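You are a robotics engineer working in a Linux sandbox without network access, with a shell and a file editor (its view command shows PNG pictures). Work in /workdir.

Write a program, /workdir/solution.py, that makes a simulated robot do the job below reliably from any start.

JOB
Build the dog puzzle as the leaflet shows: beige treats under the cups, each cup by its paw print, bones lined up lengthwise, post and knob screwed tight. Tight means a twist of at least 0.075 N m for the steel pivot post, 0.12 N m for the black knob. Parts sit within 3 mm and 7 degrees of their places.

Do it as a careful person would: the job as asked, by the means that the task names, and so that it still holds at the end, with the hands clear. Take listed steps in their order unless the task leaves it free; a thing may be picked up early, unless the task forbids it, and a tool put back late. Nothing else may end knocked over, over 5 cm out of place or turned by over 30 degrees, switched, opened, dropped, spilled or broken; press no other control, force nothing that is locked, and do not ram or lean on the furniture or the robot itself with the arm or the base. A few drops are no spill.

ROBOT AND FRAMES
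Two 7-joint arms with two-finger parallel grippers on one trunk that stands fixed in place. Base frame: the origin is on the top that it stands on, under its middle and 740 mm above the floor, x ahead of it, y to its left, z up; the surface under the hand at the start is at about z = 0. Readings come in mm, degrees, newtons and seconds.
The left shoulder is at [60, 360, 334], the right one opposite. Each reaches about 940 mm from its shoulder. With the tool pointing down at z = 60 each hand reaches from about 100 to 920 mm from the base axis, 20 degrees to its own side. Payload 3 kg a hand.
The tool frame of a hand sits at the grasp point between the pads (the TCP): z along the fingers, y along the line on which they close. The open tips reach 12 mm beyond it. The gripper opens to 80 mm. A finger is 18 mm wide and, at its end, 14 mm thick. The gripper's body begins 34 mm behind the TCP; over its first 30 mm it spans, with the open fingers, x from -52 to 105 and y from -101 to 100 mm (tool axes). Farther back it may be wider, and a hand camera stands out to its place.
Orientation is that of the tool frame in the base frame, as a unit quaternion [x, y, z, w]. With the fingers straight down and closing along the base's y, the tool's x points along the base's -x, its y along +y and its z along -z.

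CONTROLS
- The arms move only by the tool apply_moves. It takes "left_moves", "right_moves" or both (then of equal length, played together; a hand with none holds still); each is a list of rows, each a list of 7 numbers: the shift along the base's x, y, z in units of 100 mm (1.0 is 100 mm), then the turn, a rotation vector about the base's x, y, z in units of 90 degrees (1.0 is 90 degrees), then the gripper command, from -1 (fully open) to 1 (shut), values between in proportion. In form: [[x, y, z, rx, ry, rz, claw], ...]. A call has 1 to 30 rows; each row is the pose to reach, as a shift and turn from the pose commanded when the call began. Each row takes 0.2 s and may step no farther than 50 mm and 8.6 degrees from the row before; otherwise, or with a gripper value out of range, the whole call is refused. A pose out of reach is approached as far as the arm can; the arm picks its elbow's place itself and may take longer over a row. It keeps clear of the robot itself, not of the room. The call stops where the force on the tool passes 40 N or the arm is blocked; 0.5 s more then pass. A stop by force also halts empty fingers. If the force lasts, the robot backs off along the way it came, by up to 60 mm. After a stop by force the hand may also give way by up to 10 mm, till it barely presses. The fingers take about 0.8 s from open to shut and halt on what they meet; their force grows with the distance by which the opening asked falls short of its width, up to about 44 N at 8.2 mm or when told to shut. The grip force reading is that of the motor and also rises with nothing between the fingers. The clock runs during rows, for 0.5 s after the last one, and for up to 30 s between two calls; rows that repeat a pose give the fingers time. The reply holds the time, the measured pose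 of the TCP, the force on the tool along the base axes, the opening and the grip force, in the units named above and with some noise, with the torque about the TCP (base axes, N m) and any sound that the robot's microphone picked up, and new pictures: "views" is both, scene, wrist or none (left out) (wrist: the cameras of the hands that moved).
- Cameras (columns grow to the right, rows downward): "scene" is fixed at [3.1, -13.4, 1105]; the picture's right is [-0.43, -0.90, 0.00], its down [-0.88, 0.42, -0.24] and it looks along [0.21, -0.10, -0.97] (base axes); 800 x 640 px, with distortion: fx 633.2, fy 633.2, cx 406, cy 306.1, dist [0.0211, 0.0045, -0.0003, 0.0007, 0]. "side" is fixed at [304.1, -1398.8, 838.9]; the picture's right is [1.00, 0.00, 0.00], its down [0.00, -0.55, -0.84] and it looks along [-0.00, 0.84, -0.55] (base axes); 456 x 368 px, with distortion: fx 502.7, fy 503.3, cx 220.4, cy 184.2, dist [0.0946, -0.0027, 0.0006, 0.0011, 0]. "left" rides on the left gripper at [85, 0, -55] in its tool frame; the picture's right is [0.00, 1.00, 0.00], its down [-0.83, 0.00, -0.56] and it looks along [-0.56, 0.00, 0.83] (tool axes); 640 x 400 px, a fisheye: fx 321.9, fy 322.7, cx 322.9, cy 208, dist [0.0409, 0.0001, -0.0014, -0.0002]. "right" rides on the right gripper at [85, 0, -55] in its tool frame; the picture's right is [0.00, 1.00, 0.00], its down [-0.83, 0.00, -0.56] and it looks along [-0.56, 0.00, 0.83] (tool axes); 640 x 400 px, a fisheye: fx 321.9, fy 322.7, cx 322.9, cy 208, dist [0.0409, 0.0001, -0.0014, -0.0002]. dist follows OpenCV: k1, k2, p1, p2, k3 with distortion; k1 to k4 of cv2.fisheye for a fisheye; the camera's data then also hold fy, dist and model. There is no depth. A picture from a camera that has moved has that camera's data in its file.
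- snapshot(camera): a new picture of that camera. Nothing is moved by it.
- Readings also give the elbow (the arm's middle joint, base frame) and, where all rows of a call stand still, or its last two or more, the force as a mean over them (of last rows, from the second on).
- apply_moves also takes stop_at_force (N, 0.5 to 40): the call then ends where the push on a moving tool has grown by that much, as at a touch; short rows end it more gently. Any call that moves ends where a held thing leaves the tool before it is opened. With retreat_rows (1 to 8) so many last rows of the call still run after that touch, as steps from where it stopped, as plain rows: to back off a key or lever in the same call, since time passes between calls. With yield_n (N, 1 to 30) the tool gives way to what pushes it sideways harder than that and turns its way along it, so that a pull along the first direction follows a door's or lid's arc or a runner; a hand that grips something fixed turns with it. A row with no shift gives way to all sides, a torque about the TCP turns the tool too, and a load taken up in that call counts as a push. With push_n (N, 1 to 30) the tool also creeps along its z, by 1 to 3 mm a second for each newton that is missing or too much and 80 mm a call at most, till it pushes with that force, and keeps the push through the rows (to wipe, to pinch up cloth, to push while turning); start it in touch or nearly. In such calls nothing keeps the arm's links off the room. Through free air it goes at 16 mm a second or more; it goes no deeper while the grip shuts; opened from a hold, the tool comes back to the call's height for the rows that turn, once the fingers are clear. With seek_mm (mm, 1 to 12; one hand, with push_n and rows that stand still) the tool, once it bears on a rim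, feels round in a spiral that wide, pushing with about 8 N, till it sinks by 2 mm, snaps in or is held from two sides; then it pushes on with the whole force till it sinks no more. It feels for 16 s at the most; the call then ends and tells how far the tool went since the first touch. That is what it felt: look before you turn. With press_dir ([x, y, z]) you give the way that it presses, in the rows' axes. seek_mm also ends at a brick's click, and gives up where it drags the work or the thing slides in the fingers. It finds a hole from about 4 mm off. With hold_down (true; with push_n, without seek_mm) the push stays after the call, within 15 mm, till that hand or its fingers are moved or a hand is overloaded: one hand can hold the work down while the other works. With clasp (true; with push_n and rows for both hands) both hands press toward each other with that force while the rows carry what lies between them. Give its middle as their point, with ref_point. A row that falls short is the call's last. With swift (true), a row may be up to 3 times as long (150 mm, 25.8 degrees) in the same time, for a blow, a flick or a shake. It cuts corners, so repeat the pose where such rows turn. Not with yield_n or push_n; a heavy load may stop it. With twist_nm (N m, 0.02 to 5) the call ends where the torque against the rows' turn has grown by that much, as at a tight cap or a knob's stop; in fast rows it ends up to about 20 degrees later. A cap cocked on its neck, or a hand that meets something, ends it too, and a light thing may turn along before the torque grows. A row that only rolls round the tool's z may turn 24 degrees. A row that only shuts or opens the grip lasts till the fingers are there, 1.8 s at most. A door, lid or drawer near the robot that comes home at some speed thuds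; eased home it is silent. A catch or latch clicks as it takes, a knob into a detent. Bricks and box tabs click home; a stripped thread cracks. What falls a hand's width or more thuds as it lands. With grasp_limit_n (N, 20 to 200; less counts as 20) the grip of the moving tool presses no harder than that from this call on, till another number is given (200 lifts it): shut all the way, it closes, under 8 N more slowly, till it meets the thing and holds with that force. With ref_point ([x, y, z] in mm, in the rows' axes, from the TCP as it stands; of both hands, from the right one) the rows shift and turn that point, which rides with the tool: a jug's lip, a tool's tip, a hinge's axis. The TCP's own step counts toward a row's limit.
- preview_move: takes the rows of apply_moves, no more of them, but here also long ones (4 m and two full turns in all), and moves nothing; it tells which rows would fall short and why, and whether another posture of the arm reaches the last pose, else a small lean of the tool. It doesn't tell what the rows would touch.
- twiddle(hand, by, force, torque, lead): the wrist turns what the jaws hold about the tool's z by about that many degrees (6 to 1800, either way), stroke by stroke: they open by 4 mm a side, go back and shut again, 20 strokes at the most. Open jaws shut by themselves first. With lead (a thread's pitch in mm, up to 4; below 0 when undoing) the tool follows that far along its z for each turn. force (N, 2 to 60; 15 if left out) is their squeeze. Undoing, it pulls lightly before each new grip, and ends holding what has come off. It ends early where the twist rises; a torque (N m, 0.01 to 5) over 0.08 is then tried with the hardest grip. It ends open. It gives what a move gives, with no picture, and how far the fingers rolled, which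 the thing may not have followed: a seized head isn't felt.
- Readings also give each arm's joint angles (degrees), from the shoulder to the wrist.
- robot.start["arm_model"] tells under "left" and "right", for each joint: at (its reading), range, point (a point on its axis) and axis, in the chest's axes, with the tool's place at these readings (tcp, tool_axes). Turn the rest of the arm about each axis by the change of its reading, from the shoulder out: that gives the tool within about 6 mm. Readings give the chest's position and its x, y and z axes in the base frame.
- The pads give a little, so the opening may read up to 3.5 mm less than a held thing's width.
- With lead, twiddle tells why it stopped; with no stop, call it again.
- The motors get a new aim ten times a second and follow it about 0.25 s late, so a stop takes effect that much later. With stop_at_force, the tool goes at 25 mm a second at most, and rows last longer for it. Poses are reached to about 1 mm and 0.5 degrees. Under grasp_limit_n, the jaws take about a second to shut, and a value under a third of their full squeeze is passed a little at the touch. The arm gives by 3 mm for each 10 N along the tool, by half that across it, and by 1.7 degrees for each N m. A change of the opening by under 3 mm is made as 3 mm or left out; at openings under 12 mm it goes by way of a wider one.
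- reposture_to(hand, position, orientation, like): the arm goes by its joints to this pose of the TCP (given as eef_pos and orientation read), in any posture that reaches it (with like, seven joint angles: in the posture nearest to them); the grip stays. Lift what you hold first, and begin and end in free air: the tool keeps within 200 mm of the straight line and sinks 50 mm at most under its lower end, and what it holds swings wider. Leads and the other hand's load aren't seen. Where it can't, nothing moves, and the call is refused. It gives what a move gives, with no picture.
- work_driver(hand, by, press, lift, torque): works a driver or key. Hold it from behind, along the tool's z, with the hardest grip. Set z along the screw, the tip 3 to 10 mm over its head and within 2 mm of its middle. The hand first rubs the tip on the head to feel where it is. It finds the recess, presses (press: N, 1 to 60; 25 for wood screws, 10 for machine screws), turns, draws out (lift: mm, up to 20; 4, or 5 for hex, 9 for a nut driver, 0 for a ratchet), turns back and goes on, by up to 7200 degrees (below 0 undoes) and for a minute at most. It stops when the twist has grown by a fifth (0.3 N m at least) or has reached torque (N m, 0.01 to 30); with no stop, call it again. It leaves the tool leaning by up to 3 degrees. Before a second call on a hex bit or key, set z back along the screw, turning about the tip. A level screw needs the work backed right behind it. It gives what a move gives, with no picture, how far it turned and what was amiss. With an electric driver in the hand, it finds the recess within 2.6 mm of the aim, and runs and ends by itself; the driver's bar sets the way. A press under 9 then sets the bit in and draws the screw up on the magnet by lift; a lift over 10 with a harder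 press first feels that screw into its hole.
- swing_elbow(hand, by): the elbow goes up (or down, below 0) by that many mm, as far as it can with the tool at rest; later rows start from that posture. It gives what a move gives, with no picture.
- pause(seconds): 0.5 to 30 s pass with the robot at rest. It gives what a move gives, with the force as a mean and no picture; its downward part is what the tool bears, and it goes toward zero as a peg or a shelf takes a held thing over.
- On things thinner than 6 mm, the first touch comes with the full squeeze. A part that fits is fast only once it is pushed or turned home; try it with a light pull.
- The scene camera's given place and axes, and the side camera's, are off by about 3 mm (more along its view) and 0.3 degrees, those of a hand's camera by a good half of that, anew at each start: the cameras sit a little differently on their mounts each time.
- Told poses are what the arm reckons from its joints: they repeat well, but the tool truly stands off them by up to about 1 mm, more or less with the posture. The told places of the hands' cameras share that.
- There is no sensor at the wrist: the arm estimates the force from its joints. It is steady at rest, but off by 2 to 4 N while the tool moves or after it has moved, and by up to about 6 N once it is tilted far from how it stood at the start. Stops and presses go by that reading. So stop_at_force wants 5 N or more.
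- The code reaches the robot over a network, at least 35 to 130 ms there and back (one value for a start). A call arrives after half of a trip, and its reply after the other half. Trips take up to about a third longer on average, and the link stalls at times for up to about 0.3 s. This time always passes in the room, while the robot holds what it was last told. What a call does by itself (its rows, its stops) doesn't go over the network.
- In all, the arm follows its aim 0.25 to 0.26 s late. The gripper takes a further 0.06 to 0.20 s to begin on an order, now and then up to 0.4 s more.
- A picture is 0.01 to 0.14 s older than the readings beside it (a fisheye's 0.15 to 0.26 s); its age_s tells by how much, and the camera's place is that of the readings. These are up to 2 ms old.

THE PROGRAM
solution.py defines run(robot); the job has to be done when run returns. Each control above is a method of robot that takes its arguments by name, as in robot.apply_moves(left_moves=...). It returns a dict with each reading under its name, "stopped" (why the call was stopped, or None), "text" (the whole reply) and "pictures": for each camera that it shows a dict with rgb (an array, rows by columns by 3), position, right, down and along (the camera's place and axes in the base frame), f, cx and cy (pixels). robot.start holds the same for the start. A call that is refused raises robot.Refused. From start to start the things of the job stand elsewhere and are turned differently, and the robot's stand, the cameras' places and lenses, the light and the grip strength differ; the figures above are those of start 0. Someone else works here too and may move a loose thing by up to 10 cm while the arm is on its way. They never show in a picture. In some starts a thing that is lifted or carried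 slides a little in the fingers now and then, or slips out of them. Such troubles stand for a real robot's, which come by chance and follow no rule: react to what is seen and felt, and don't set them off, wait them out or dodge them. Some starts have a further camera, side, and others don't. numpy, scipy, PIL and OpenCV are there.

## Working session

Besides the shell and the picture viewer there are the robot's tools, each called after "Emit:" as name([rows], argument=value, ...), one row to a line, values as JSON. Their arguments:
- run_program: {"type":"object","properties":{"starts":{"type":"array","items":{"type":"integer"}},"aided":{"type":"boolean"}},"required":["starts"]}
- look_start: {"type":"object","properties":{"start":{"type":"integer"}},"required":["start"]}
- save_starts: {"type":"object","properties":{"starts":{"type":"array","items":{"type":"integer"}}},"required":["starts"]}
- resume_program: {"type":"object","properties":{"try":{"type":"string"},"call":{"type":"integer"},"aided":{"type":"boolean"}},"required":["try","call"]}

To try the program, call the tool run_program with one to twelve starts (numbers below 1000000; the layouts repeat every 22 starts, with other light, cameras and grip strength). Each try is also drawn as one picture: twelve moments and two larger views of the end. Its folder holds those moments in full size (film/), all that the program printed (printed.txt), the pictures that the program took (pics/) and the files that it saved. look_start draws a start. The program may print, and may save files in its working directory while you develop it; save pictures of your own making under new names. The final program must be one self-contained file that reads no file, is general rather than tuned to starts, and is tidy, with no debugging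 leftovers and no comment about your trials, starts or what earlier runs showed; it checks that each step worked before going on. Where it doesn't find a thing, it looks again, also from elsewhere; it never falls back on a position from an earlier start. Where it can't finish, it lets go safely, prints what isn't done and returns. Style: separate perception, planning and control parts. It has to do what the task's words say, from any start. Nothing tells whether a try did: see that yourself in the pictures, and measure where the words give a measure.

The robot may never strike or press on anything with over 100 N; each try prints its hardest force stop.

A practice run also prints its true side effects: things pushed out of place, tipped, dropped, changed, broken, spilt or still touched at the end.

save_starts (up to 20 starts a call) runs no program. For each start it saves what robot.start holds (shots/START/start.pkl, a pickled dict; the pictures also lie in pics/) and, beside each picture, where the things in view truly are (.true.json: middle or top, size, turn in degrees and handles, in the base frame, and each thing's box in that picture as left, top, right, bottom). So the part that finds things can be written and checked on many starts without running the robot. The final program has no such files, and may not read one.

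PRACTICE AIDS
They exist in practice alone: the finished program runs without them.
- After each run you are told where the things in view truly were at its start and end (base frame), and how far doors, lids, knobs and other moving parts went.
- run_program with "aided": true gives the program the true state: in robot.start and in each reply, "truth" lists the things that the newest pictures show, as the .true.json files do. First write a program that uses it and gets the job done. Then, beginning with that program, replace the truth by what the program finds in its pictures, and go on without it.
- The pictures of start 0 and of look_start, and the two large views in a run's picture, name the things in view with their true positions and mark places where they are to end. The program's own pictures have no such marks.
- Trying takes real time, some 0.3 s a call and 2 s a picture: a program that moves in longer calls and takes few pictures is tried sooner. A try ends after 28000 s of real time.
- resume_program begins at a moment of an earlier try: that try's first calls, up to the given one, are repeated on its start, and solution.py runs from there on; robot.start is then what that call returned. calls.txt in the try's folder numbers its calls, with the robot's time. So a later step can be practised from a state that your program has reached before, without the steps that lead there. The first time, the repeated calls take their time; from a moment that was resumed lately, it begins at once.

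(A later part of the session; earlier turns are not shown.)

```bash
cd /workdir && wc -l src/*.py dev/harness.py && cat src/a_parts.py src/c_kin.py
```

```text
  284 src/a_parts.py
  406 src/b_see.py
  170 src/c_kin.py
  254 src/d_plan.py
  175 src/e_control.py
  416 src/f_job.py
   76 dev/harness.py
 1781 total
"""Build the dog puzzle of the leaflet with a two-armed robot.

The file has five parts: geometry and the catalogue of parts, perception,
planning, control, and the job itself.  Lengths are in mm, angles in degrees,
and a pose is a 4 x 4 matrix in the robot's base frame.
"""
import copy
import itertools
import re
from dataclasses import dataclass

import cv2
import numpy as np
from scipy.spatial.transform import Rotation

# =============================================================================
# Geometry and the catalogue of parts
# =============================================================================

UP = np.array([0.0, 0.0, 1.0])


def frame(place=(0, 0, 0), turn=(0, 0, 0)):
    """The pose with this origin and this rotation vector."""
    pose = np.eye(4)
    pose[:3, :3] = Rotation.from_rotvec(np.asarray(turn, float), degrees=True).as_matrix()
    pose[:3, 3] = place
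    return pose


def upright(place, yaw=0.0):
    return frame(place, (0, 0, yaw))


def shifted(pose, by):
    """The pose moved along the base's axes."""
    return frame(by) @ pose


def carry(pose, points):
    """Points given in the axes of a pose, in the axes that the pose is given in."""
    return np.asarray(points, float) @ pose[:3, :3].T + pose[:3, 3]


def raised(pose, by):
    return shifted(pose, by * UP)


def inverse(pose):
    return np.linalg.inv(pose)


def origin(pose):
    return pose[..., :3, 3]


def yaw_of(pose):
    return np.degrees(np.arctan2(pose[1, 0], pose[0, 0]))


def tilt_of(pose):
    return np.degrees(np.arccos(np.clip(pose[2, 2], -1, 1)))


def motion(pose, other):
    """The shift and the rotation vector, in the base's axes, that lead from one pose to the other."""
    return origin(other) - origin(pose), Rotation.from_matrix(other[:3, :3] @ pose[:3, :3].T).as_rotvec(degrees=True)


def between(pose, other, share):
    shift, turn = motion(pose, other)
    return frame(origin(pose) + share * shift, share * turn) @ frame(-origin(pose)) @ pose


def stepped(start, poses, step, turn):
    """The way from the start through the poses, in steps of at most this many mm and degrees."""
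    way = []
    for pose in poses:
        shift, twist = motion(start, pose)
        count = int(np.ceil(max(length(shift) / step, length(twist) / turn, 0.1)))
        way += [between(start, pose, (k + 1) / count) for k in range(count)]
        start = pose
    return way


def wrapped(angle, period=360.0):
    return (angle + period / 2) % period - period / 2


def length(vectors):
    return np.linalg.norm(vectors, axis=-1)


def unit(vectors):
    return vectors / (length(vectors)[..., None] + 1e-12)


def apart(pose, other):
    """The level distance between two poses."""
    return length(origin(pose)[..., :2] - origin(other)[..., :2])


def lattice(*axes):
    """All combinations of the values on these axes, one to a row."""
    return np.stack(np.meshgrid(*axes, indexing="ij"), -1).reshape(-1, len(axes)).astype(float)


def oval(middle, half_x, half_y, count):
    angle = np.linspace(0, 2 * np.pi, count, endpoint=False)
    return np.add(middle, np.stack([half_x * np.cos(angle), half_y * np.sin(angle)], 1))


def circle(radius, count=32, middle=(0, 0)):
    return oval(middle, radius, radius, count)


def mirrored(quarter, spacing):
    """The closed outline of which this is the quarter from +x round to +y, evenly sampled."""
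    half = np.vstack([quarter, np.multiply(quarter, (-1, 1))[::-1]])
    loop = np.vstack([half, -half, half[:1]])
    run = np.r_[0, np.cumsum(length(np.diff(loop, axis=0)))]
    at = np.linspace(0, run[-1], int(run[-1] / spacing), endpoint=False)
    return np.stack([np.interp(at, run, loop[:, 0]), np.interp(at, run, loop[:, 1])], 1)


def lifted(loop, z):
    return np.c_[loop, np.full(len(loop), float(z))]


def traced(loop, z):
    """The points of a level loop, with its direction at each of them."""
    return np.c_[lifted(loop, z), lifted(unit(np.roll(loop, -1, 0) - np.roll(loop, 1, 0)), 0)]


class Shape:
    """A solid that stands on its origin.  It knows its outline from above and its visible edges."""

    def __init__(self, outline, height, holes, period):
        self.outline, self.height, self.period = outline, height, period
        self.radius = length(outline).max()
        step = max(3.0, self.radius / 9)
        axis = np.arange(-np.ceil(self.radius / step), np.ceil(self.radius / step) + 1) * step
        cells = lattice(axis, axis)
        depth = self.depth(cells)
        for middle, radius in holes:
            depth = np.minimum(depth, length(cells - middle) - radius)
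        outward = traced(outline, 0)[:, [4, 3]] * (1, -1)
        self.face = cells[depth > 1]
        self.halo = np.vstack([outline + gap * outward for gap in (4, 7)])[::1 + len(outline) // 50]

    def depth(self, points):
        """How far inside the outline these points lie; below 0 outside."""
        loop = self.outline.astype(np.float32)
        return np.array([cv2.pointPolygonTest(loop, (float(x), float(y)), True) for x, y in points[:, :2]])


class Turned(Shape):
    """A solid of revolution: (radius, z) from its foot up, and the bore in its top."""

    def __init__(self, profile, bore=0.0):
        self.profile = np.array(profile, float)
        radii, heights = self.profile.T
        super().__init__(circle(radii.max()), heights[-1], [((0, 0), bore)] if bore else [], 0)
        self.bore, self.level = bore, heights[radii == radii.max()].mean()
        self.rims = np.vstack([traced(circle(r, 40), z) for r, z in self.profile]
                              + ([traced(circle(bore, 24), self.height)] if bore else []))
        levels = np.union1d(heights, np.arange(0, self.height, 8.0))
        self.skin = np.vstack([lifted(circle(self.radius_at(z), 16), z) for z in levels])
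        self.rings = np.array([lifted(circle(r, 24), z) for r, z in self.profile])

    def radius_at(self, z):
        return np.interp(z, self.profile[:, 1], self.profile[:, 0], left=0, right=0)

    def edges(self, eye):
        """Points and directions of the rims and flanks that show from this place."""
        lines = [self.rims]
        bearing, distance = np.arctan2(eye[1], eye[0]), length(eye[:2]) + 1e-6
        for (r0, z0), (r1, z1) in zip(self.profile[:-1], self.profile[1:]):
            graze = (r0 + (r1 - r0) / (z1 - z0) * (eye[2] - z0)) / distance
            if abs(graze) < 1:
                count = max(2, int((z1 - z0) / 3))
                share = (np.arange(count)[:, None] + 0.5) / count
                for angle in (bearing - np.arccos(graze), bearing + np.arccos(graze)):
                    low, high = (np.array([r * np.cos(angle), r * np.sin(angle), z]) for r, z in ((r0, z0), (r1, z1)))
                    lines.append(np.c_[low + share * (high - low), np.tile(unit(high - low), (count, 1))])
        lines = np.vstack(lines)
        sight = lines[:, None, :3] + unit(eye - lines[:, :3])[:, None] * np.arange(0.5, 50, 0.8)[:, None]
        return lines[~(length(sight[..., :2]) < self.radius_at(sight[..., 2]) - 0.15).any(1)]


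class Slab(Shape):
    """A flat part: a quarter of its outline, its thickness, and the holes and prints on its top."""

    def __init__(self, quarter, height, holes=(), prints=(), period=180):
        super().__init__(mirrored(quarter, max(3.0, np.max(quarter) / 24)), height, holes, period)
        self.level = height
        self.foot = traced(self.outline, 0)
        loops = [self.outline, *(circle(radius, 32, middle) for middle, radius in holes), *prints]
        self.top = np.vstack([traced(loop, height) for loop in loops])
        self.skin = np.vstack([lifted(self.outline[::2], z) for z in (0, height / 2)]
                              + [lifted(self.outline, height), lifted(self.face, height)])

    def edges(self, eye):
        outward = self.foot[:, [4, 3]] * (1, -1)
        facing = (unit(eye - self.foot[:, :3])[:, :2] * outward).sum(1) > 0.2
        return np.vstack([self.top, self.foot[facing][::3]])


@dataclass(frozen=True)
class Tint:
    """The ranges of a surface's hue, saturation and brightness; the last is counted from the table's."""
    hue: tuple
    saturation: tuple
    light: tuple = (-3, 3)


@dataclass(frozen=True, eq=False)
class Kind:
    """A sort of part: its looks, how many there are, and how it is held."""
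    name: str
    shape: Shape
    tint: Tint
    count: int = 1
    grip_width: float = 0.0     # between the pads
    tip_height: float = 0.0     # of the finger tips over the part's foot
    grip_force: float = 200.0


BOARD_TOP = 30.0
WELLS = lattice((-122, 122), (-42, 42))
PAWS = lattice((-78, 78), (-58, 58))
PAW_PAD = np.array([0, -5.2])
PAW_TOES = ((-10.2, 2.2), (-3.8, 7.5), (3.8, 7.5), (10.2, 2.2))
PAW_PRINTS = ([oval(paw + PAW_PAD, 6.9, 5.7, 16) for paw in PAWS]
              + [oval(paw + toe, 2.6, 3.6, 8) for paw in PAWS for toe in PAW_TOES])
POCKETS = np.array([(-51.0, 0.0), (51.0, 0.0)])

BOARD_QUARTER = [(162, 0), *(circle(14, 24, (148, 68))[:7]), (0, 82)]
BOARD_HOLES = [((0, 0), 4.0), *((well, 25.5) for well in WELLS)]
BONE_QUARTER = [(72.5, 0), (75, 12), (75.5, 19), (74, 23), (70, 26), (62, 28.5), (52, 29), (20, 17), (0, 17)]
BONE_BORE = ((0, 0), 6.5)
LOBE, LOBE_WIDTH = 57.0, 58.0       # where a bone is widest

BARE_BOARD = Slab(BOARD_QUARTER, BOARD_TOP, BOARD_HOLES)
PRINTED_BOARD = Slab(BOARD_QUARTER, BOARD_TOP, BOARD_HOLES, PAW_PRINTS)
TREAT = Turned([(12.5, 0), (12.5, 12), (10.6, 14.8)])
CUP = Turned([(25, 0), (25, 15.8), (22, 24.2), (11, 31.7), (11, 48), (8, 51.3)])
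TREAT_BONE = Slab(BONE_QUARTER, 20, [BONE_BORE, *((pocket, 16.0) for pocket in POCKETS)])

WOOD = Tint((57, 77), (0.15, 0.7), (-0.7, 1.5))
BOARD = Kind("board", BARE_BOARD, WOOD)
BLOCK = Kind("post's block", Slab([(25, 0), (25, 25), (0, 25)], 30, period=90), WOOD)
POST = Kind("post", Turned([(4, 0), (4, 11.8), (6, 12), (6, 101.8), (4, 102), (4, 113.4)]), WOOD, 1, 12, 72)
BEIGE = Kind("beige treat", TREAT, Tint((62, 81), (0.25, 0.8), (-0.45, 1.5)), 4, 25, 4, 20)
BROWN = Kind("brown treat", TREAT, Tint((34, 57), (0.25, 0.72), (-1.7, -0.1)), 4, 25, 4, 20)
CUPS = (Kind("red cup", CUP, Tint((23, 41), (0.64, 2.5)), 1, 22, 33),
        Kind("yellow cup", CUP, Tint((73, 90), (0.64, 2.5)), 1, 22, 33),
        Kind("green cup", CUP, Tint((120, 160), (0.28, 1.5)), 1, 22, 33),
        Kind("blue cup", CUP, Tint((232, 256), (0.5, 2.0)), 1, 22, 33))
SPACER = Kind("spacer", Turned([(16, 0), (16, 14)], 6.3), Tint((0, 360), (0, 0.13), (-0.4, 1.5)), 1, 32, 3)
COLLAR = Kind("collar", Turned([(12, 0), (12, 14)], 6.3), Tint((62, 92), (0.33, 1.6), (-2.2, 2)), 1, 24, 3)
KNOB = Kind("knob", Turned([(16.6, 0), (16.6, 21.3), (11.7, 29)]), Tint((0, 360), (0, 0.19), (-2.5, -0.25)), 1, 33, 4)
ORANGE = Kind("orange bone", TREAT_BONE, Tint((50, 68), (0.42, 1.3), (-0.5, 1.5)), 1, 34, 5)
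TEAL = Kind("teal bone", TREAT_BONE, Tint((195, 220), (0.2, 1.3), (-0.7, 1.5)), 1, 34, 5)
WHITE = Kind("white bone", Slab(BONE_QUARTER, 14, [BONE_BORE]), Tint((0, 360), (0, 0.16), (0.3, 2.0)), 1, 34, 3)
LOOSE_KINDS = (ORANGE, TEAL, WHITE, BLOCK, *CUPS, BEIGE, BROWN, SPACER, COLLAR, KNOB)

POST_IN_BLOCK = 6.2     # the height of its lower end
POST_TOP = 131.5        # when it is screwed in
THREAD_PITCH = 1.25


@dataclass(eq=False)
class Part:
    """One part, where it was last seen, and how convincingly."""
    kind: Kind
    pose: np.ndarray
    score: float = 1.0

    @property
    def skin(self):
        return carry(self.pose, self.kind.shape.skin)


# =============================================================================
# Planning
# =============================================================================


def tool_poses(places, yaws, pitches):
    """Tool poses, in bulk.  At pitch 0 the fingers point down; above 0 the hand leans to its camera's side."""
    places = np.atleast_2d(places)
    angles = np.stack(np.broadcast_arrays(yaws, 180 - np.asarray(pitches), places[:, 0])[:2], 1)
    poses = np.tile(np.eye(4), (len(angles), 1, 1))
    poses[:, :3, :3] = Rotation.from_euler("ZY", angles, degrees=True).as_matrix()
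    poses[:, :3, 3] = places
    return poses


def tool_pose(place, yaw=0.0, pitch=0.0):
    return tool_poses(place, yaw, pitch)[0]


def heading(tools):
    return np.degrees(np.arctan2(-tools[..., 0, 1], tools[..., 1, 1]))


def pitch_of(tool):
    return np.degrees(np.arctan2(-tool[2, 0], -tool[2, 2]))


def tip_drop(pitch):
    """How far the finger tips reach below the TCP."""
    return 12 * np.cos(np.radians(pitch)) + 9 * abs(np.sin(np.radians(pitch)))


def hand_boxes(opening):
    """The hand as boxes in tool axes, each (low, high); y counts to both sides.  The first two are the fingers."""
    half = opening / 2
    return np.array([[(-10, half, -10), (10, half + 14, 12)],
                     [(-11, half, -38), (11, half + 27, -10)],
                     [(-23, -70, -105), (23, 70, -37)],         # the body
                     [(-19, -102, -105), (19, 102, -37)],
                     [(-52, -21, -110), (-20, 21, -49)],        # the box on its back
                     [(65, -22, -90), (105, 22, -43)],          # the camera
                     [(20, -12, -110), (70, 12, -80)],          # its bracket
                     [(-48, -48, -200), (48, 48, -105)]], float)


def corners(box):
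    return lattice(*box.T)


def box_gaps(points, boxes):
    """How far points in tool axes lie outside each of these boxes of the hand; below 0 inside."""
    boxes, points = boxes.astype(np.float32), points.astype(np.float32)
    points[:, 1] = abs(points[:, 1])
    beyond = abs(points[:, None] - boxes.mean(1)) - (boxes[:, 1] - boxes[:, 0]) / 2
    return length(np.maximum(beyond, 0)) + np.minimum(beyond.max(-1), 0)


def stand_balls(shoulders):
    """The camera pole, which leans back, and the arms' bases as balls: their middles and radii."""
    pole = [(-0.2 * max(z - 60, 0), 0, z, 52 if z < 50 else 26) for z in range(10, 900, 30)]
    bracket = [(x, 0, 90, 24) for x in (-45, 20, 45)]
    bases = [(x, y, z, 72 if z < 150 else 60) for x, y, _ in shoulders for z in range(30, 280, 40)]
    balls = np.array(pole + bracket + bases, float)
    return balls[:, :3], balls[:, 3]


def robot_stand(shoulders):
    """Points round the robot's fixed parts, with the margin that the robot itself keeps from its arms' bases."""
    solids = [lifted(circle(52), z) for z in (0, 22, 45)]
    solids += [lifted(circle(28, 16, (-0.2 * (z - 60), 0)), z) for z in range(60, 500, 20)]
    solids.append(lattice(np.arange(-70, 67, 17), (-24, -8, 8, 24), (75, 90, 105)))
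    for x, y, _ in shoulders:
        solids += [lifted(circle(np.interp(z, (25, 40, 145, 170), (80, 102, 102, 80)), 72, (x, y)), z) for z in range(0, 280, 10)]
        solids.append(lattice(np.arange(-154, -20, 14.5), (-104, 104), (0, 20, 40, 60)) + (x, y, 0))
    return np.vstack(solids)


ELBOW_UP = (0, 10, 0, 120, 0, 50, 0)
CRAMPED = np.array([(0, 31, 35, 120, -17, 50, 0), (0, 52, 70, 120, -35, 50, 0),         # the elbow swung aside
                    (0, 75, 67, 162, -90, 110, 0),                                      # and folded
                    (0, 25, 20, 158, 140, -10, 0), (0, 25, -20, 158, 140, -10, 0)])     # the wrist turned over
BRANCHES = np.vstack([ELBOW_UP, CRAMPED, CRAMPED * (1, 1, -1, 1, -1, 1, 1)])


class Kinematics:
    """One arm's joints, from the robot's own model.  All methods take many postures at once."""

    UPPER_ARM, LOWER_ARM = slice(0, 8), slice(8, 22)     # among the balls

    def __init__(self, start, side):
        model = start["arm_model"][side]
        chest = frame(start["chest position"])
        chest[:3, :3] = np.array(start["chest axes"]).T
        self.at = np.array(model["at"], float)
        self.low, self.high = np.array(model["range"], float).T
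        self.points = carry(chest, model["point"])
        self.axes = unit(np.array(model["axis"]) @ chest[:3, :3].T)
        self.tool = frame(start[side + "_eef_pos"], Rotation.from_quat(start[side + "_orientation"]).as_rotvec(degrees=True))
        self.shoulder = self.points[0]
        self.cross = np.cross(np.eye(3)[None], self.axes[:, None])

    def chain(self, joints):
        """The tool's poses, and the points and axes of the joints."""
        angles = np.radians(joints - self.at)[..., None, None]
        turns = np.eye(3) + np.sin(angles) * self.cross + (1 - np.cos(angles)) * (self.cross @ self.cross)
        turn, shift = np.tile(np.eye(3), (len(joints), 1, 1)), np.zeros((len(joints), 3))
        points, axes = np.zeros((2, len(joints), 7, 3))
        for k in range(7):
            points[:, k], axes[:, k] = turn @ self.points[k] + shift, turn @ self.axes[k]
            turn = turn @ turns[:, k]
            shift = points[:, k] - turn @ self.points[k]
        links = np.tile(np.eye(4), (len(joints), 1, 1))
        links[:, :3, :3], links[:, :3, 3] = turn, shift
        return links @ self.tool, points, axes

    def errors(self, joints, goals):
        """What the tool lacks of its goals (in m and rad), and how the joints act on that."""
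        tools, points, axes = self.chain(joints)
        turn = Rotation.from_matrix(goals[:, :3, :3] @ tools[:, :3, :3].transpose(0, 2, 1)).as_rotvec()
        slopes = np.concatenate([np.cross(axes, origin(tools)[:, None] - points) / 1000, axes], 2)
        return np.c_[(origin(goals) - origin(tools)) / 1000, turn], slopes.transpose(0, 2, 1)

    def solve(self, goals, like=ELBOW_UP):
        """The postures that reach these poses with the elbow and the wrist lying as in the given ones."""
        def bearing(points):
            return np.degrees(np.arctan2(*(points - self.shoulder)[:, 1::-1].T))

        joints = np.zeros((len(goals), 7)) + like
        wrists = origin(goals) - 200 * goals[:, :3, 2]
        joints[:, 0] = wrapped(bearing(wrists) - bearing(self.chain(joints)[1][:, 6])) * self.axes[0, 2]
        tools, _, axes = self.chain(joints)
        joints[:, 6] += wrapped(heading(goals) - heading(tools)) * np.sign(axes[:, 6, 2])
        joints = self.follow(joints, goals, 16, held=[2])
        middle = (self.low[6] + self.high[6]) / 2
        joints[:, 6] = middle + wrapped(joints[:, 6] - middle)
        return joints

    def follow(self, joints, goals, rounds=8, held=()):
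        """The postures that reach the goals from these with the least motion, as the robot's rows do."""
        for _ in range(rounds):
            error, slopes = self.errors(joints, goals)
            slopes[:, :, held] = 0
            back = slopes.transpose(0, 2, 1)
            step = np.degrees(back @ np.linalg.solve(slopes @ back + 1e-5 * np.eye(6), error[..., None]))[..., 0]
            joints = joints + step / np.maximum(abs(step).max(1, keepdims=True) / 25, 1)
        return joints

    def leeway(self, joints, goals):
        """Degrees to the nearest joint limit or singular posture; -inf where the posture misses its goal."""
        low = np.maximum(self.low, [-180, -180, -180, 34, -180, -180, -360])      # the elbow is straight at 27
        room = np.minimum(np.minimum(joints - low, self.high - joints).min(-1), length(joints[..., [1, 5]]) / 1.5)
        return np.where(length(self.errors(joints, goals)[0]) < 2e-3, room, -np.inf)

    def balls(self, joints):
        """The middles of balls that enclose the arm and its hand, for each posture, and the balls' radii."""
        tools, points, axes = self.chain(np.atleast_2d(joints))
        shoulder, upper, elbow, wrist, flange = (points[:, k] for k in (0, 2, 3, 4, 6))
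        across, along, tcp = tools[:, :3, 1], tools[:, :3, 2], origin(tools)
        bulge = -np.sign(self.shoulder[1]) * axes[:, 5]
        forearm = wrist - 380 * axes[:, 4] * np.sign(((wrist - elbow) * axes[:, 4]).sum(1, keepdims=True))
        links = [(shoulder - 75 * axes[:, 1], shoulder + 75 * axes[:, 1], 3, 59),
                 (shoulder + (upper - shoulder) / 4, upper, 5, 62),
                 (elbow - 56 * axes[:, 3], elbow + 56 * axes[:, 3], 3, 60),
                 (forearm, wrist, 6, 62),
                 (0.6 * wrist + 0.4 * forearm + 60 * bulge, wrist + 80 * bulge, 3, 50),
                 (flange - 140 * along, flange - 20 * along, 3, 56),
                 (tcp - 70 * along - 68 * across, tcp - 70 * along + 68 * across, 4, 40),
                 (tcp - 64 * along + 85 * tools[:, :3, 0], tcp - 20 * along, 2, 36)]
        middles = np.concatenate([np.linspace(a, b, count, axis=1) for a, b, count, _ in links], 1)
        return middles, np.concatenate([[radius] * count for _, _, count, radius in links])
```

```bash
cd /workdir && cat src/b_see.py
```

```text
# =============================================================================
# Perception
# =============================================================================

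TABLE_CHROMA = np.array([-0.13, -0.22])     # of the blue table in white light
TABLE_AREA = np.array([(-40.0, -800.0), (740.0, 800.0)])
OPPONENT = np.array([[1 / 3, 1 / 3, 1 / 3], [0.707, -0.707, 0], [0.408, 0.408, -0.816]], np.float32).T
NO_MOUNT_ERROR = np.zeros(6)
FAR = 3000.0


def sample(image, pixels):
    """The image's values at these (column, row) places; 0 outside it."""
    flat = np.asarray(pixels, np.float32).reshape(-1, 2)
    rows = -(-len(flat) // 1024)
    grid = np.resize(flat, (max(rows, 1), 1024, 2))
    values = cv2.remap(image, grid, None, cv2.INTER_LINEAR)
    return values.reshape(-1, *image.shape[2:])[:len(flat)].reshape(*np.shape(pixels)[:-1], *image.shape[2:])


def within(values, limits, softness):
    """1 inside the limits, falling softly to 0 outside them."""
    return np.clip(np.minimum(values - limits[0], limits[1] - values) / softness + 0.5, 0, 1)


class View:
    """One picture: its lens, its colours, and how far each pixel sees before a known thing is in the way."""

    def __init__(self, picture, mount=NO_MOUNT_ERROR, cast=None):
        self.told = np.eye(4)
        self.told[:3, :3] = Rotation.from_matrix(
            np.array([picture["right"], picture["down"], picture["along"]]).T).as_matrix()
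        self.told[:3, 3] = picture["position"]
        self.remount(mount)
        self.focal = np.array([picture["f"], picture.get("fy", picture["f"])])
        self.middle = np.array([picture["cx"], picture["cy"]])
        self.bend = np.asarray(picture.get("dist", np.zeros(5)), float)
        self.fisheye = picture.get("model") == "fisheye"
        rgb = np.asarray(picture["rgb"], np.float32)
        self.sharp = cv2.GaussianBlur(rgb, (0, 0), 0.7) @ OPPONENT
        self.logs = np.log(cv2.GaussianBlur(rgb, (0, 0), 1.0) + 6) @ OPPONENT
        self.grain = np.median(self.contrast(self.sharp[::4, 2:], self.sharp[::4, :-2]))
        self.clear = np.zeros(rgb.shape[:2], np.float32)
        self.clear[3:-3, 3:-3] = FAR
        self.cast = cast
        self._colours = None

    def remount(self, mount):
        """Correct the camera's told place by a shift and a turn in its own axes."""
        self.mount = np.array(mount, float)
        self.pose = self.told @ frame(mount[:3], mount[3:])
        self.eye = origin(self.pose)

    def project(self, points):
        local = (points - self.eye) @ self.pose[:3, :3]
        radial = length(local[..., :2]) + 1e-9
        if self.fisheye:
            angle = np.arctan2(radial, local[..., 2])
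            spread = angle * np.polyval([*self.bend[::-1], 1], angle ** 2)
        else:
            slope = radial / np.maximum(local[..., 2], 1)
            spread = slope * np.polyval([self.bend[1], self.bend[0], 1], np.minimum(slope ** 2, 2))
        return local[..., :2] * (spread / radial)[..., None] * self.focal + self.middle

    def scale(self, points):
        """Pixels to a millimetre at these points."""
        return self.focal[0] / length(points - self.eye)

    def screen(self, outline, distance):
        mask = cv2.fillConvexPoly(np.zeros(self.clear.shape, np.uint8), cv2.convexHull(np.rint(outline).astype(np.int32)), 1)
        np.minimum(self.clear, distance, out=self.clear, where=mask > 0)

    def cover(self, points):
        """Rule out what lies behind the solid that these points span."""
        ahead = points[(points - self.eye) @ self.pose[:3, 2] > 1]
        if len(ahead) > 2:
            self.screen(self.project(ahead), length(ahead - self.eye).min() - 15)

    def cover_balls(self, middles, radii):
        for middle, radius in zip(middles, radii):
            if (middle - self.eye) @ self.pose[:3, 2] > radius:
                self.screen(circle(1.1 * radius * self.scale(middle) + 2, 16, self.project(middle)),
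                            length(middle - self.eye) - radius)

    def without(self, solids):
        """This view with what lies behind these solids ruled out."""
        view = copy.copy(self)
        view.clear = self.clear.copy()
        for points in solids:
            view.cover(points)
        return view

    def shows(self, points):
        return sample(self.clear, np.rint(self.project(points))) > length(points - self.eye)

    @staticmethod
    def contrast(one, other):
        return length((one - other) * (1, 1.3, 1.3)) / ((one[..., 0] + other[..., 0]) / 2 + 20)

    def find_cast(self):
        """The camera's colour cast, told from the table, which fills most of a view from high up."""
        spots = lifted(lattice(np.arange(150, 500, 8), np.arange(-400, 400, 8)), 0)
        chroma = sample(self.logs, self.project(spots[self.shows(spots)]))[:, 1:]
        bluish = chroma[chroma[:, 1] < np.percentile(chroma[:, 1], 60)]
        return np.median(bluish, 0) - TABLE_CHROMA

    @property
    def colours(self):
        """Hue, saturation and brightness over that of the table near by, and how like the table each pixel is."""
        if self._colours is None:
            if self.cast is None:
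                self.cast = self.find_cast()
            chroma = (self.logs[..., 1:] - self.cast).astype(np.float32)
            table = within(length(chroma - TABLE_CHROMA), (-1, 0.14), 0.06).astype(np.float32) * (self.clear == FAR)
            small = cv2.resize(np.dstack([table * self.logs[..., 0], table]), None, fx=0.25, fy=0.25,
                               interpolation=cv2.INTER_AREA)
            sums = (cv2.GaussianBlur(small, (0, 0), 6) + 0.02 * cv2.GaussianBlur(small, (0, 0), 25)
                    + 1e-4 * small.mean((0, 1)) + 1e-8 * np.float32([self.logs[..., 0].mean() - 0.3, 1]))
            ground = cv2.resize(sums[..., 0] / sums[..., 1], table.shape[::-1])
            hue = np.degrees(np.arctan2(chroma[..., 1], chroma[..., 0])) % 360
            self._colours = hue, length(chroma), self.logs[..., 0] - ground, table
        return self._colours

    def likeness(self, tint):
        """For each pixel, how well it agrees with a tint, from 0 to 1."""
        hue, saturation, light, _ = self.colours
        like = within(saturation, (tint.saturation[0] or -1, tint.saturation[1]), 0.08) * within(light, tint.light, 0.25)
        return like * within(hue, tint.hue, 8) if tint.hue != (0, 360) else like

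    def plan(self, image, area, z, cell):
        """The image laid out on a level plane (x down the rows), and where that plane is in sight."""
        xs, ys = (np.arange(low, high, cell) for low, high in area.T)
        points = lifted(lattice(xs, ys), z).reshape(len(xs), len(ys), 3)
        seen = self.shows(points)
        return sample(image.astype(np.float32), self.project(points)) * seen, seen

    def find_edges(self, lines, reach):
        """Look across each line element for the nearest strong edge: its pixel, normal, offset and strength."""
        pixels = self.project(lines[:, :3])
        normals = unit(self.project(lines[:, :3] + 0.1 * lines[:, 3:]) - pixels)[:, ::-1] * (1, -1)
        span = np.ceil(np.clip(reach * np.median(self.scale(lines[:, :3])), 2, 24))
        steps = np.arange(-span - 1.5, span + 1.6, 0.5)
        strip = sample(self.sharp, pixels[:, None] + steps[:, None] * normals[:, None])
        slope, steps = self.contrast(strip[:, 4:], strip[:, :-4]), steps[2:-2]
        peaks = (slope[:, 1:-1] >= slope[:, :-2]) & (slope[:, 1:-1] >= slope[:, 2:])
        merit = slope[:, 1:-1] * peaks * np.exp(-0.5 * (steps[1:-1] / span) ** 2)
        best = merit.argmax(1) + 1
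        before, peak, after = (slope[np.arange(len(lines)), best + k] for k in (-1, 0, 1))
        offsets = steps[best] + np.clip(0.25 * (before - after) / np.minimum(before - 2 * peak + after, -1e-9), -1, 1)
        return pixels + offsets[:, None] * normals, normals, offsets, merit.max(1) / max(self.grain, 0.012)

    def visible_edges(self, shape, pose):
        """The edges of a shape that this view can show, in the shape's own axes, and their share of all."""
        lines = shape.edges(carry(inverse(pose), self.eye))
        shown = self.shows(carry(pose, lines[:, :3]))
        return lines[shown], shown.mean()


@dataclass
class Fit:
    pose: np.ndarray
    support: float      # the share of the edges in view that the picture bears out
    shown: float        # the share of the edges that is in view


def placed_lines(pose, lines):
    return np.c_[carry(pose, lines[:, :3]), lines[:, 3:] @ pose[:3, :3].T]


def align(views, shape, guess, slack, reaches=(3, 2, 1, 1), mount_slack=NO_MOUNT_ERROR):
    """Move a shape till its edges lie on those in the pictures.

    The slack says how far off the guess may be, along and about the shape's own
    axes.  With a mount slack, the views' common mounting error is solved for too.
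    """
    sigma = np.r_[slack, mount_slack].astype(float)
    loose = np.flatnonzero(sigma)
    state, mounts = np.zeros(12), [view.mount for view in views]

    def settle(values):
        if np.any(mount_slack):
            for view, mount in zip(views, mounts):
                view.remount(mount + values[6:])
        return guess @ frame(values[:3], values[3:6])

    def misses(values):
        pose = settle(values)
        return np.concatenate([((view.project(carry(pose, points)) - found) * normals).sum(1)
                               for view, points, found, normals in matches])

    for reach in reaches:
        pose, matches, trust = settle(state), [], []
        for view in views:
            lines, _ = view.visible_edges(shape, pose)
            if len(lines) > 5:
                found, normals, _, strength = view.find_edges(placed_lines(pose, lines), reach)
                matches.append((view, lines[:, :3], found, normals))
                trust.append(np.clip((strength - 1.5) / 6, 0, 1))
        if not matches:
            return Fit(guess, 0.0, 0.0)
        for _ in range(4):
            miss = misses(state)
            slopes = np.stack([(misses(state + 0.01 * np.eye(12)[k]) - miss) / 0.01 for k in loose], 1)
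            weights = np.concatenate(trust) / (1 + (miss / max(0.6, 0.3 * reach)) ** 2)
            normal = slopes.T @ (slopes * weights[:, None]) + np.diag(sigma[loose] ** -2)
            state[loose] -= np.linalg.solve(normal, slopes.T @ (weights * miss) + state[loose] / sigma[loose] ** 2)
    return check_fit(views, shape, settle(state))


def check_fit(views, shape, pose):
    """How well the pictures bear out a shape at this pose."""
    agreeing, shares = [np.zeros(0)], []
    for view in views:
        lines, share = view.visible_edges(shape, pose)
        shares.append(share)
        if len(lines) > 5:
            lines = placed_lines(pose, lines)
            _, _, offsets, strength = view.find_edges(lines, 1)
            agreeing.append((strength > 3) & (abs(offsets) < np.maximum(1.0, 0.6 * view.scale(lines[:, :3]))))
    agreeing = np.concatenate(agreeing)
    return Fit(pose, agreeing.sum() / max(len(agreeing), 12), float(np.mean(shares)))


def spot(view, like, kind, area, foot, most):
    """Poses in the area at which a patch of the kind's colour has the kind's outline, the best first."""
    shape = kind.shape
    cell = 1.5 if shape.radius < 40 else 3.0
    area = area + np.array([[-1], [1]]) * (shape.radius + 10)
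    like, seen = view.plan(like, area, foot + shape.level, cell)
    stride = int(np.ceil(shape.radius / 12 / cell))
    seeds = np.argwhere(cv2.GaussianBlur(like, (0, 0), 8 / cell)[::stride, ::stride] > 0.15) * stride * cell + area[0]
    layers = np.dstack([like, seen.astype(np.float32)])

    def merits(guesses):
        turn = np.exp(1j * np.radians(guesses[:, 2:]))
        means = []
        for points in (shape.face, shape.halo):
            spots = turn * (points @ (1, 1j)) + ((guesses[:, :2] - area[0]) @ (1, 1j))[:, None]
            means.append(sample(layers, np.stack([spots.imag, spots.real], -1) / cell).mean(1).T)
        (face, face_seen), (halo, halo_seen) = means
        return face / np.maximum(face_seen, 0.75) - (halo + 0.3 * (1 - halo_seen))

    if not len(seeds):
        return []
    yaws = np.arange(0, shape.period, 10) if shape.period else [0]
    guesses = np.vstack([lifted(seeds, yaw) for yaw in yaws])
    scores = np.concatenate([merits(chunk) for chunk in np.array_split(guesses, 1 + len(guesses) // 2000)])
    nudges = lattice((-1, 0, 1), (-1, 0, 1), (-1, 0, 1) if shape.period else (0,))
    found = []
    while len(found) < most and scores.max() > 0.2:
        best = guesses[scores.argmax()]
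        for step in (3, 3, 2, 1, 1):
            trials = best + step * nudges
            best = trials[merits(trials).argmax()]
        found.append(Part(kind, upright((best[0], best[1], foot), best[2]), merits(best[None])[0]))
        scores[scores.argmax()] = 0
        scores[length(guesses[:, :2] - best[:2]) < 1.5 * shape.radius] = 0
    return found


def match_silhouette(view, like, shape, pose, reach):
    """Slide a round part over its support till its silhouette covers the like pixels best.  Returns the merit and the pose."""
    rings = view.project(carry(pose, shape.rings))
    middle = carry(pose, shape.height / 2 * UP)
    rim, span = (int(np.clip(size * view.scale(middle), 2, 50)) for size in (5, reach))
    corner = np.floor(rings.min((0, 1))).astype(int) - rim - 2
    size = np.minimum(np.ptp(rings, axis=(0, 1)).astype(int), 400) + 2 * rim + 6
    face = np.zeros(size[::-1], np.uint8)
    for piece in zip(rings, rings[1:]):
        cv2.fillConvexPoly(face, cv2.convexHull(np.rint(8 * (np.vstack(piece) - corner)).astype(np.int32)), 1, shift=3)
    halo = (cv2.distanceTransform(1 - face, cv2.DIST_L2, 3) <= rim + 1) - cv2.dilate(face, np.ones((3, 3)))
    pixels = lattice(*(np.arange(-span, count + span) for count in size[::-1]))[:, ::-1] + corner
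    seen = sample(view.clear, pixels) > length(middle - view.eye)
    layers = [layer.reshape(size[::-1] + 2 * span).astype(np.float32) for layer in (sample(like, pixels) * seen, seen)]
    (inside, inside_seen), (outside, outside_seen) = (
        [cv2.matchTemplate(layer, (mask / mask.sum()).astype(np.float32), cv2.TM_CCORR) for layer in layers] for mask in (face, halo))
    _, merit, _, best = cv2.minMaxLoc(inside / np.maximum(inside_seen, 0.75) - outside - 0.3 * (1 - outside_seen))
    slopes = view.project(middle + np.eye(3)[:2]) - view.project(middle)
    return merit, shifted(pose, (*np.linalg.solve(slopes.T, np.subtract(best, span)), 0))


def hollow(view, part):
    """Whether the middle of a round part's top is clearly darker than the ring round it."""
    middle, ring = (sample(view.logs, view.project(carry(part.pose, lifted(circle(radius), part.kind.shape.height))))
                    for radius in (2.5, 8.7))
    return ring[:, 0].mean() - middle[:, 0].mean() > 0.3


def sight(view, kind, area=TABLE_AREA, foot=0.0):
    """The parts of a kind in this view, found by their colour and borne out by their edges."""
    shape, parts = kind.shape, []
    slack = (5, 5, 2, 0.3, 0.3, 5) if kind is BOARD else (5, 5, 0, 0, 0, 5 if shape.period else 0)
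    like = view.likeness(kind.tint).astype(np.float32)
    for part in spot(view, like, kind, area, foot, kind.count + 1):
        if not shape.period:
            part.score, part.pose = match_silhouette(view, like, shape, part.pose, 10)
        fit = align([view], shape, part.pose, slack, (12, 8, 5, 3, 1) if kind is BOARD else (3, 2, 1))
        part = Part(kind, upright((*origin(fit.pose)[:2], foot), yaw_of(fit.pose)), part.score * fit.support)
        if part.score > 0.25 and (shape.period or kind in CUPS or hollow(view, part) == bool(shape.bore)):
            parts.append(part)
    return sorted(parts, key=lambda part: -part.score)


def around(pose, reach):
    return origin(pose)[:2] + np.array([[-reach], [reach]])


def overlap(part, other):
    """Whether two sightings claim the same place."""
    return any(a.kind.shape.depth(carry(inverse(a.pose), origin(b.pose))[None])[0] > -5
               for a, b in ((part, other), (other, part)))


def calibrate(views, board):
    """Solve for a hand camera's mounting error from views of the board at several turns of the wrist."""
    slack, mount_slack = (5, 5, 0.3, 0.3, 0.3, 3), (2, 2, 3, 0.3, 0.3, 0.3)
    pose = align(views, BARE_BOARD, board, slack, (8, 5, 3), mount_slack).pose
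    pose = max((pose, pose @ upright((0, 0, 0), 180)), key=lambda pose: check_fit(views, PRINTED_BOARD, pose).support)
    return align(views, PRINTED_BOARD, pose, slack, (2, 1, 1), mount_slack)


def read_paws(views, board):
    """The cups in the order of the wells, as the colours of the paw prints beside the wells tell."""
    gaps = np.zeros((len(PAWS), len(CUPS)))
    for view, (k, paw) in itertools.product(views, enumerate(PAWS)):
        pad = carry(board, lifted(circle(2.5, 8, paw + PAW_PAD), BOARD_TOP))
        if view.shows(pad).all():
            hue = np.median(sample(view.colours[0].astype(np.float32), view.project(pad)))
            gaps[k] += [abs(wrapped(hue - np.mean(cup.tint.hue))) for cup in CUPS]
    order = min(itertools.permutations(range(len(CUPS))), key=lambda order: gaps[range(len(PAWS)), order].sum())
    return [CUPS[k] for k in order]


def find_surroundings(views, board):
    """The table's left edge, and points on the leaflet, which leans back from where the table is lost from sight."""
    cell, area = 5.0, np.array([(150.0, -950.0), (780.0, 950.0)])
    xs, ys = (np.arange(low, high, cell) for low, high in area.T)
    table, seen = np.max([view.plan(view.colours[3], area, 0, cell) for view in views], 0)
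    bare = (table > 0.5) | (seen == 0) & (xs > 450)[:, None]
    bare = cv2.morphologyEx(bare.astype(np.uint8), cv2.MORPH_OPEN, np.ones((4, 4)))
    corners = (carry(board, lifted(BARE_BOARD.outline, 0))[:, :2] - area[0]) / cell
    cv2.fillConvexPoly(bare, np.rint(corners[:, ::-1]).astype(np.int32), 1)
    bare = cv2.morphologyEx(bare, cv2.MORPH_CLOSE, np.ones((21, 21))) > 0
    across = np.flatnonzero(bare[xs < 450].mean(0) > 0.5)
    bare[xs < 450] = True
    foot = np.array([(xs[np.argmin(bare[:, k])] - cell, ys[k]) for k in across[::2] if not bare[xs < 680, k].all()])
    lean = np.tan(np.radians(28))
    leaflet = [lifted(foot.reshape(-1, 2) + (z * lean, 0), z) for z in np.arange(0, 275, 15)]
    return ys[across[-1]], np.vstack(leaflet)


class World:
    """What is known of the table: the board, the loose parts, the fitted parts and the things round them."""

    def __init__(self, board, left_edge, leaflet):
        self.board = Part(BOARD, board)
        self.left_edge, self.leaflet = left_edge, leaflet
        self.loose, self.fitted = [], []
        self.post_in_block = True

    def move_board(self, pose):
        pose = upright((*origin(pose)[:2], 0), yaw_of(pose))
        for part in self.fitted:
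            part.pose = pose @ inverse(self.board.pose) @ part.pose
        self.board.pose = pose

    def standing_posts(self):
        return [Part(POST, raised(part.pose, POST_IN_BLOCK))
                for part in self.loose if part.kind is BLOCK and self.post_in_block]

    def parts(self):
        return [self.board, *self.fitted, *self.loose, *self.standing_posts()]

    def built(self, kind):
        return next(part for part in (self.board, *self.fitted) if part.kind is kind)

    def best(self, kind):
        """The most convincing loose parts of a kind, as many as there can be."""
        if kind is POST:
            return [Part(POST, raised(block.pose, POST_IN_BLOCK)) for block in self.best(BLOCK)]
        left = kind.count - sum(part.kind is kind for part in self.fitted)
        return sorted((part for part in self.loose if part.kind is kind), key=lambda part: -part.score)[:left]

    def forget(self, part):
        self.loose = [other for other in self.loose if other is not part]

    def observe(self, view, area=TABLE_AREA):
        """Bring the loose parts in an area up to date with a view."""
        table = view.colours[3]
        view = view.without([self.leaflet, self.board.skin, *(part.skin for part in self.fitted)])
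        seen = []
        for part in sorted((part for kind in LOOSE_KINDS for part in sight(view, kind, area)), key=lambda p: -p.score):
            behind_leaflet = length(self.leaflet[:, :2] - origin(part.pose)[:2]).min(initial=FAR) < 12
            if not behind_leaflet and not any(overlap(part, other) for other in seen):
                seen.append(part)
        for old in list(self.loose):
            face = carry(old.pose, lifted(old.kind.shape.face, old.kind.shape.level))
            rivals = [new for new in seen if overlap(old, new)]
            gone = view.shows(face).mean() > 0.7 and sample(table, view.project(face)).mean() > 0.6
            if gone or any(new.score > (0.6 if new.kind is old.kind else 0.9) * old.score for new in rivals):
                self.forget(old)
            else:
                seen = [new for new in seen if new not in rivals]
        self.loose += seen
```

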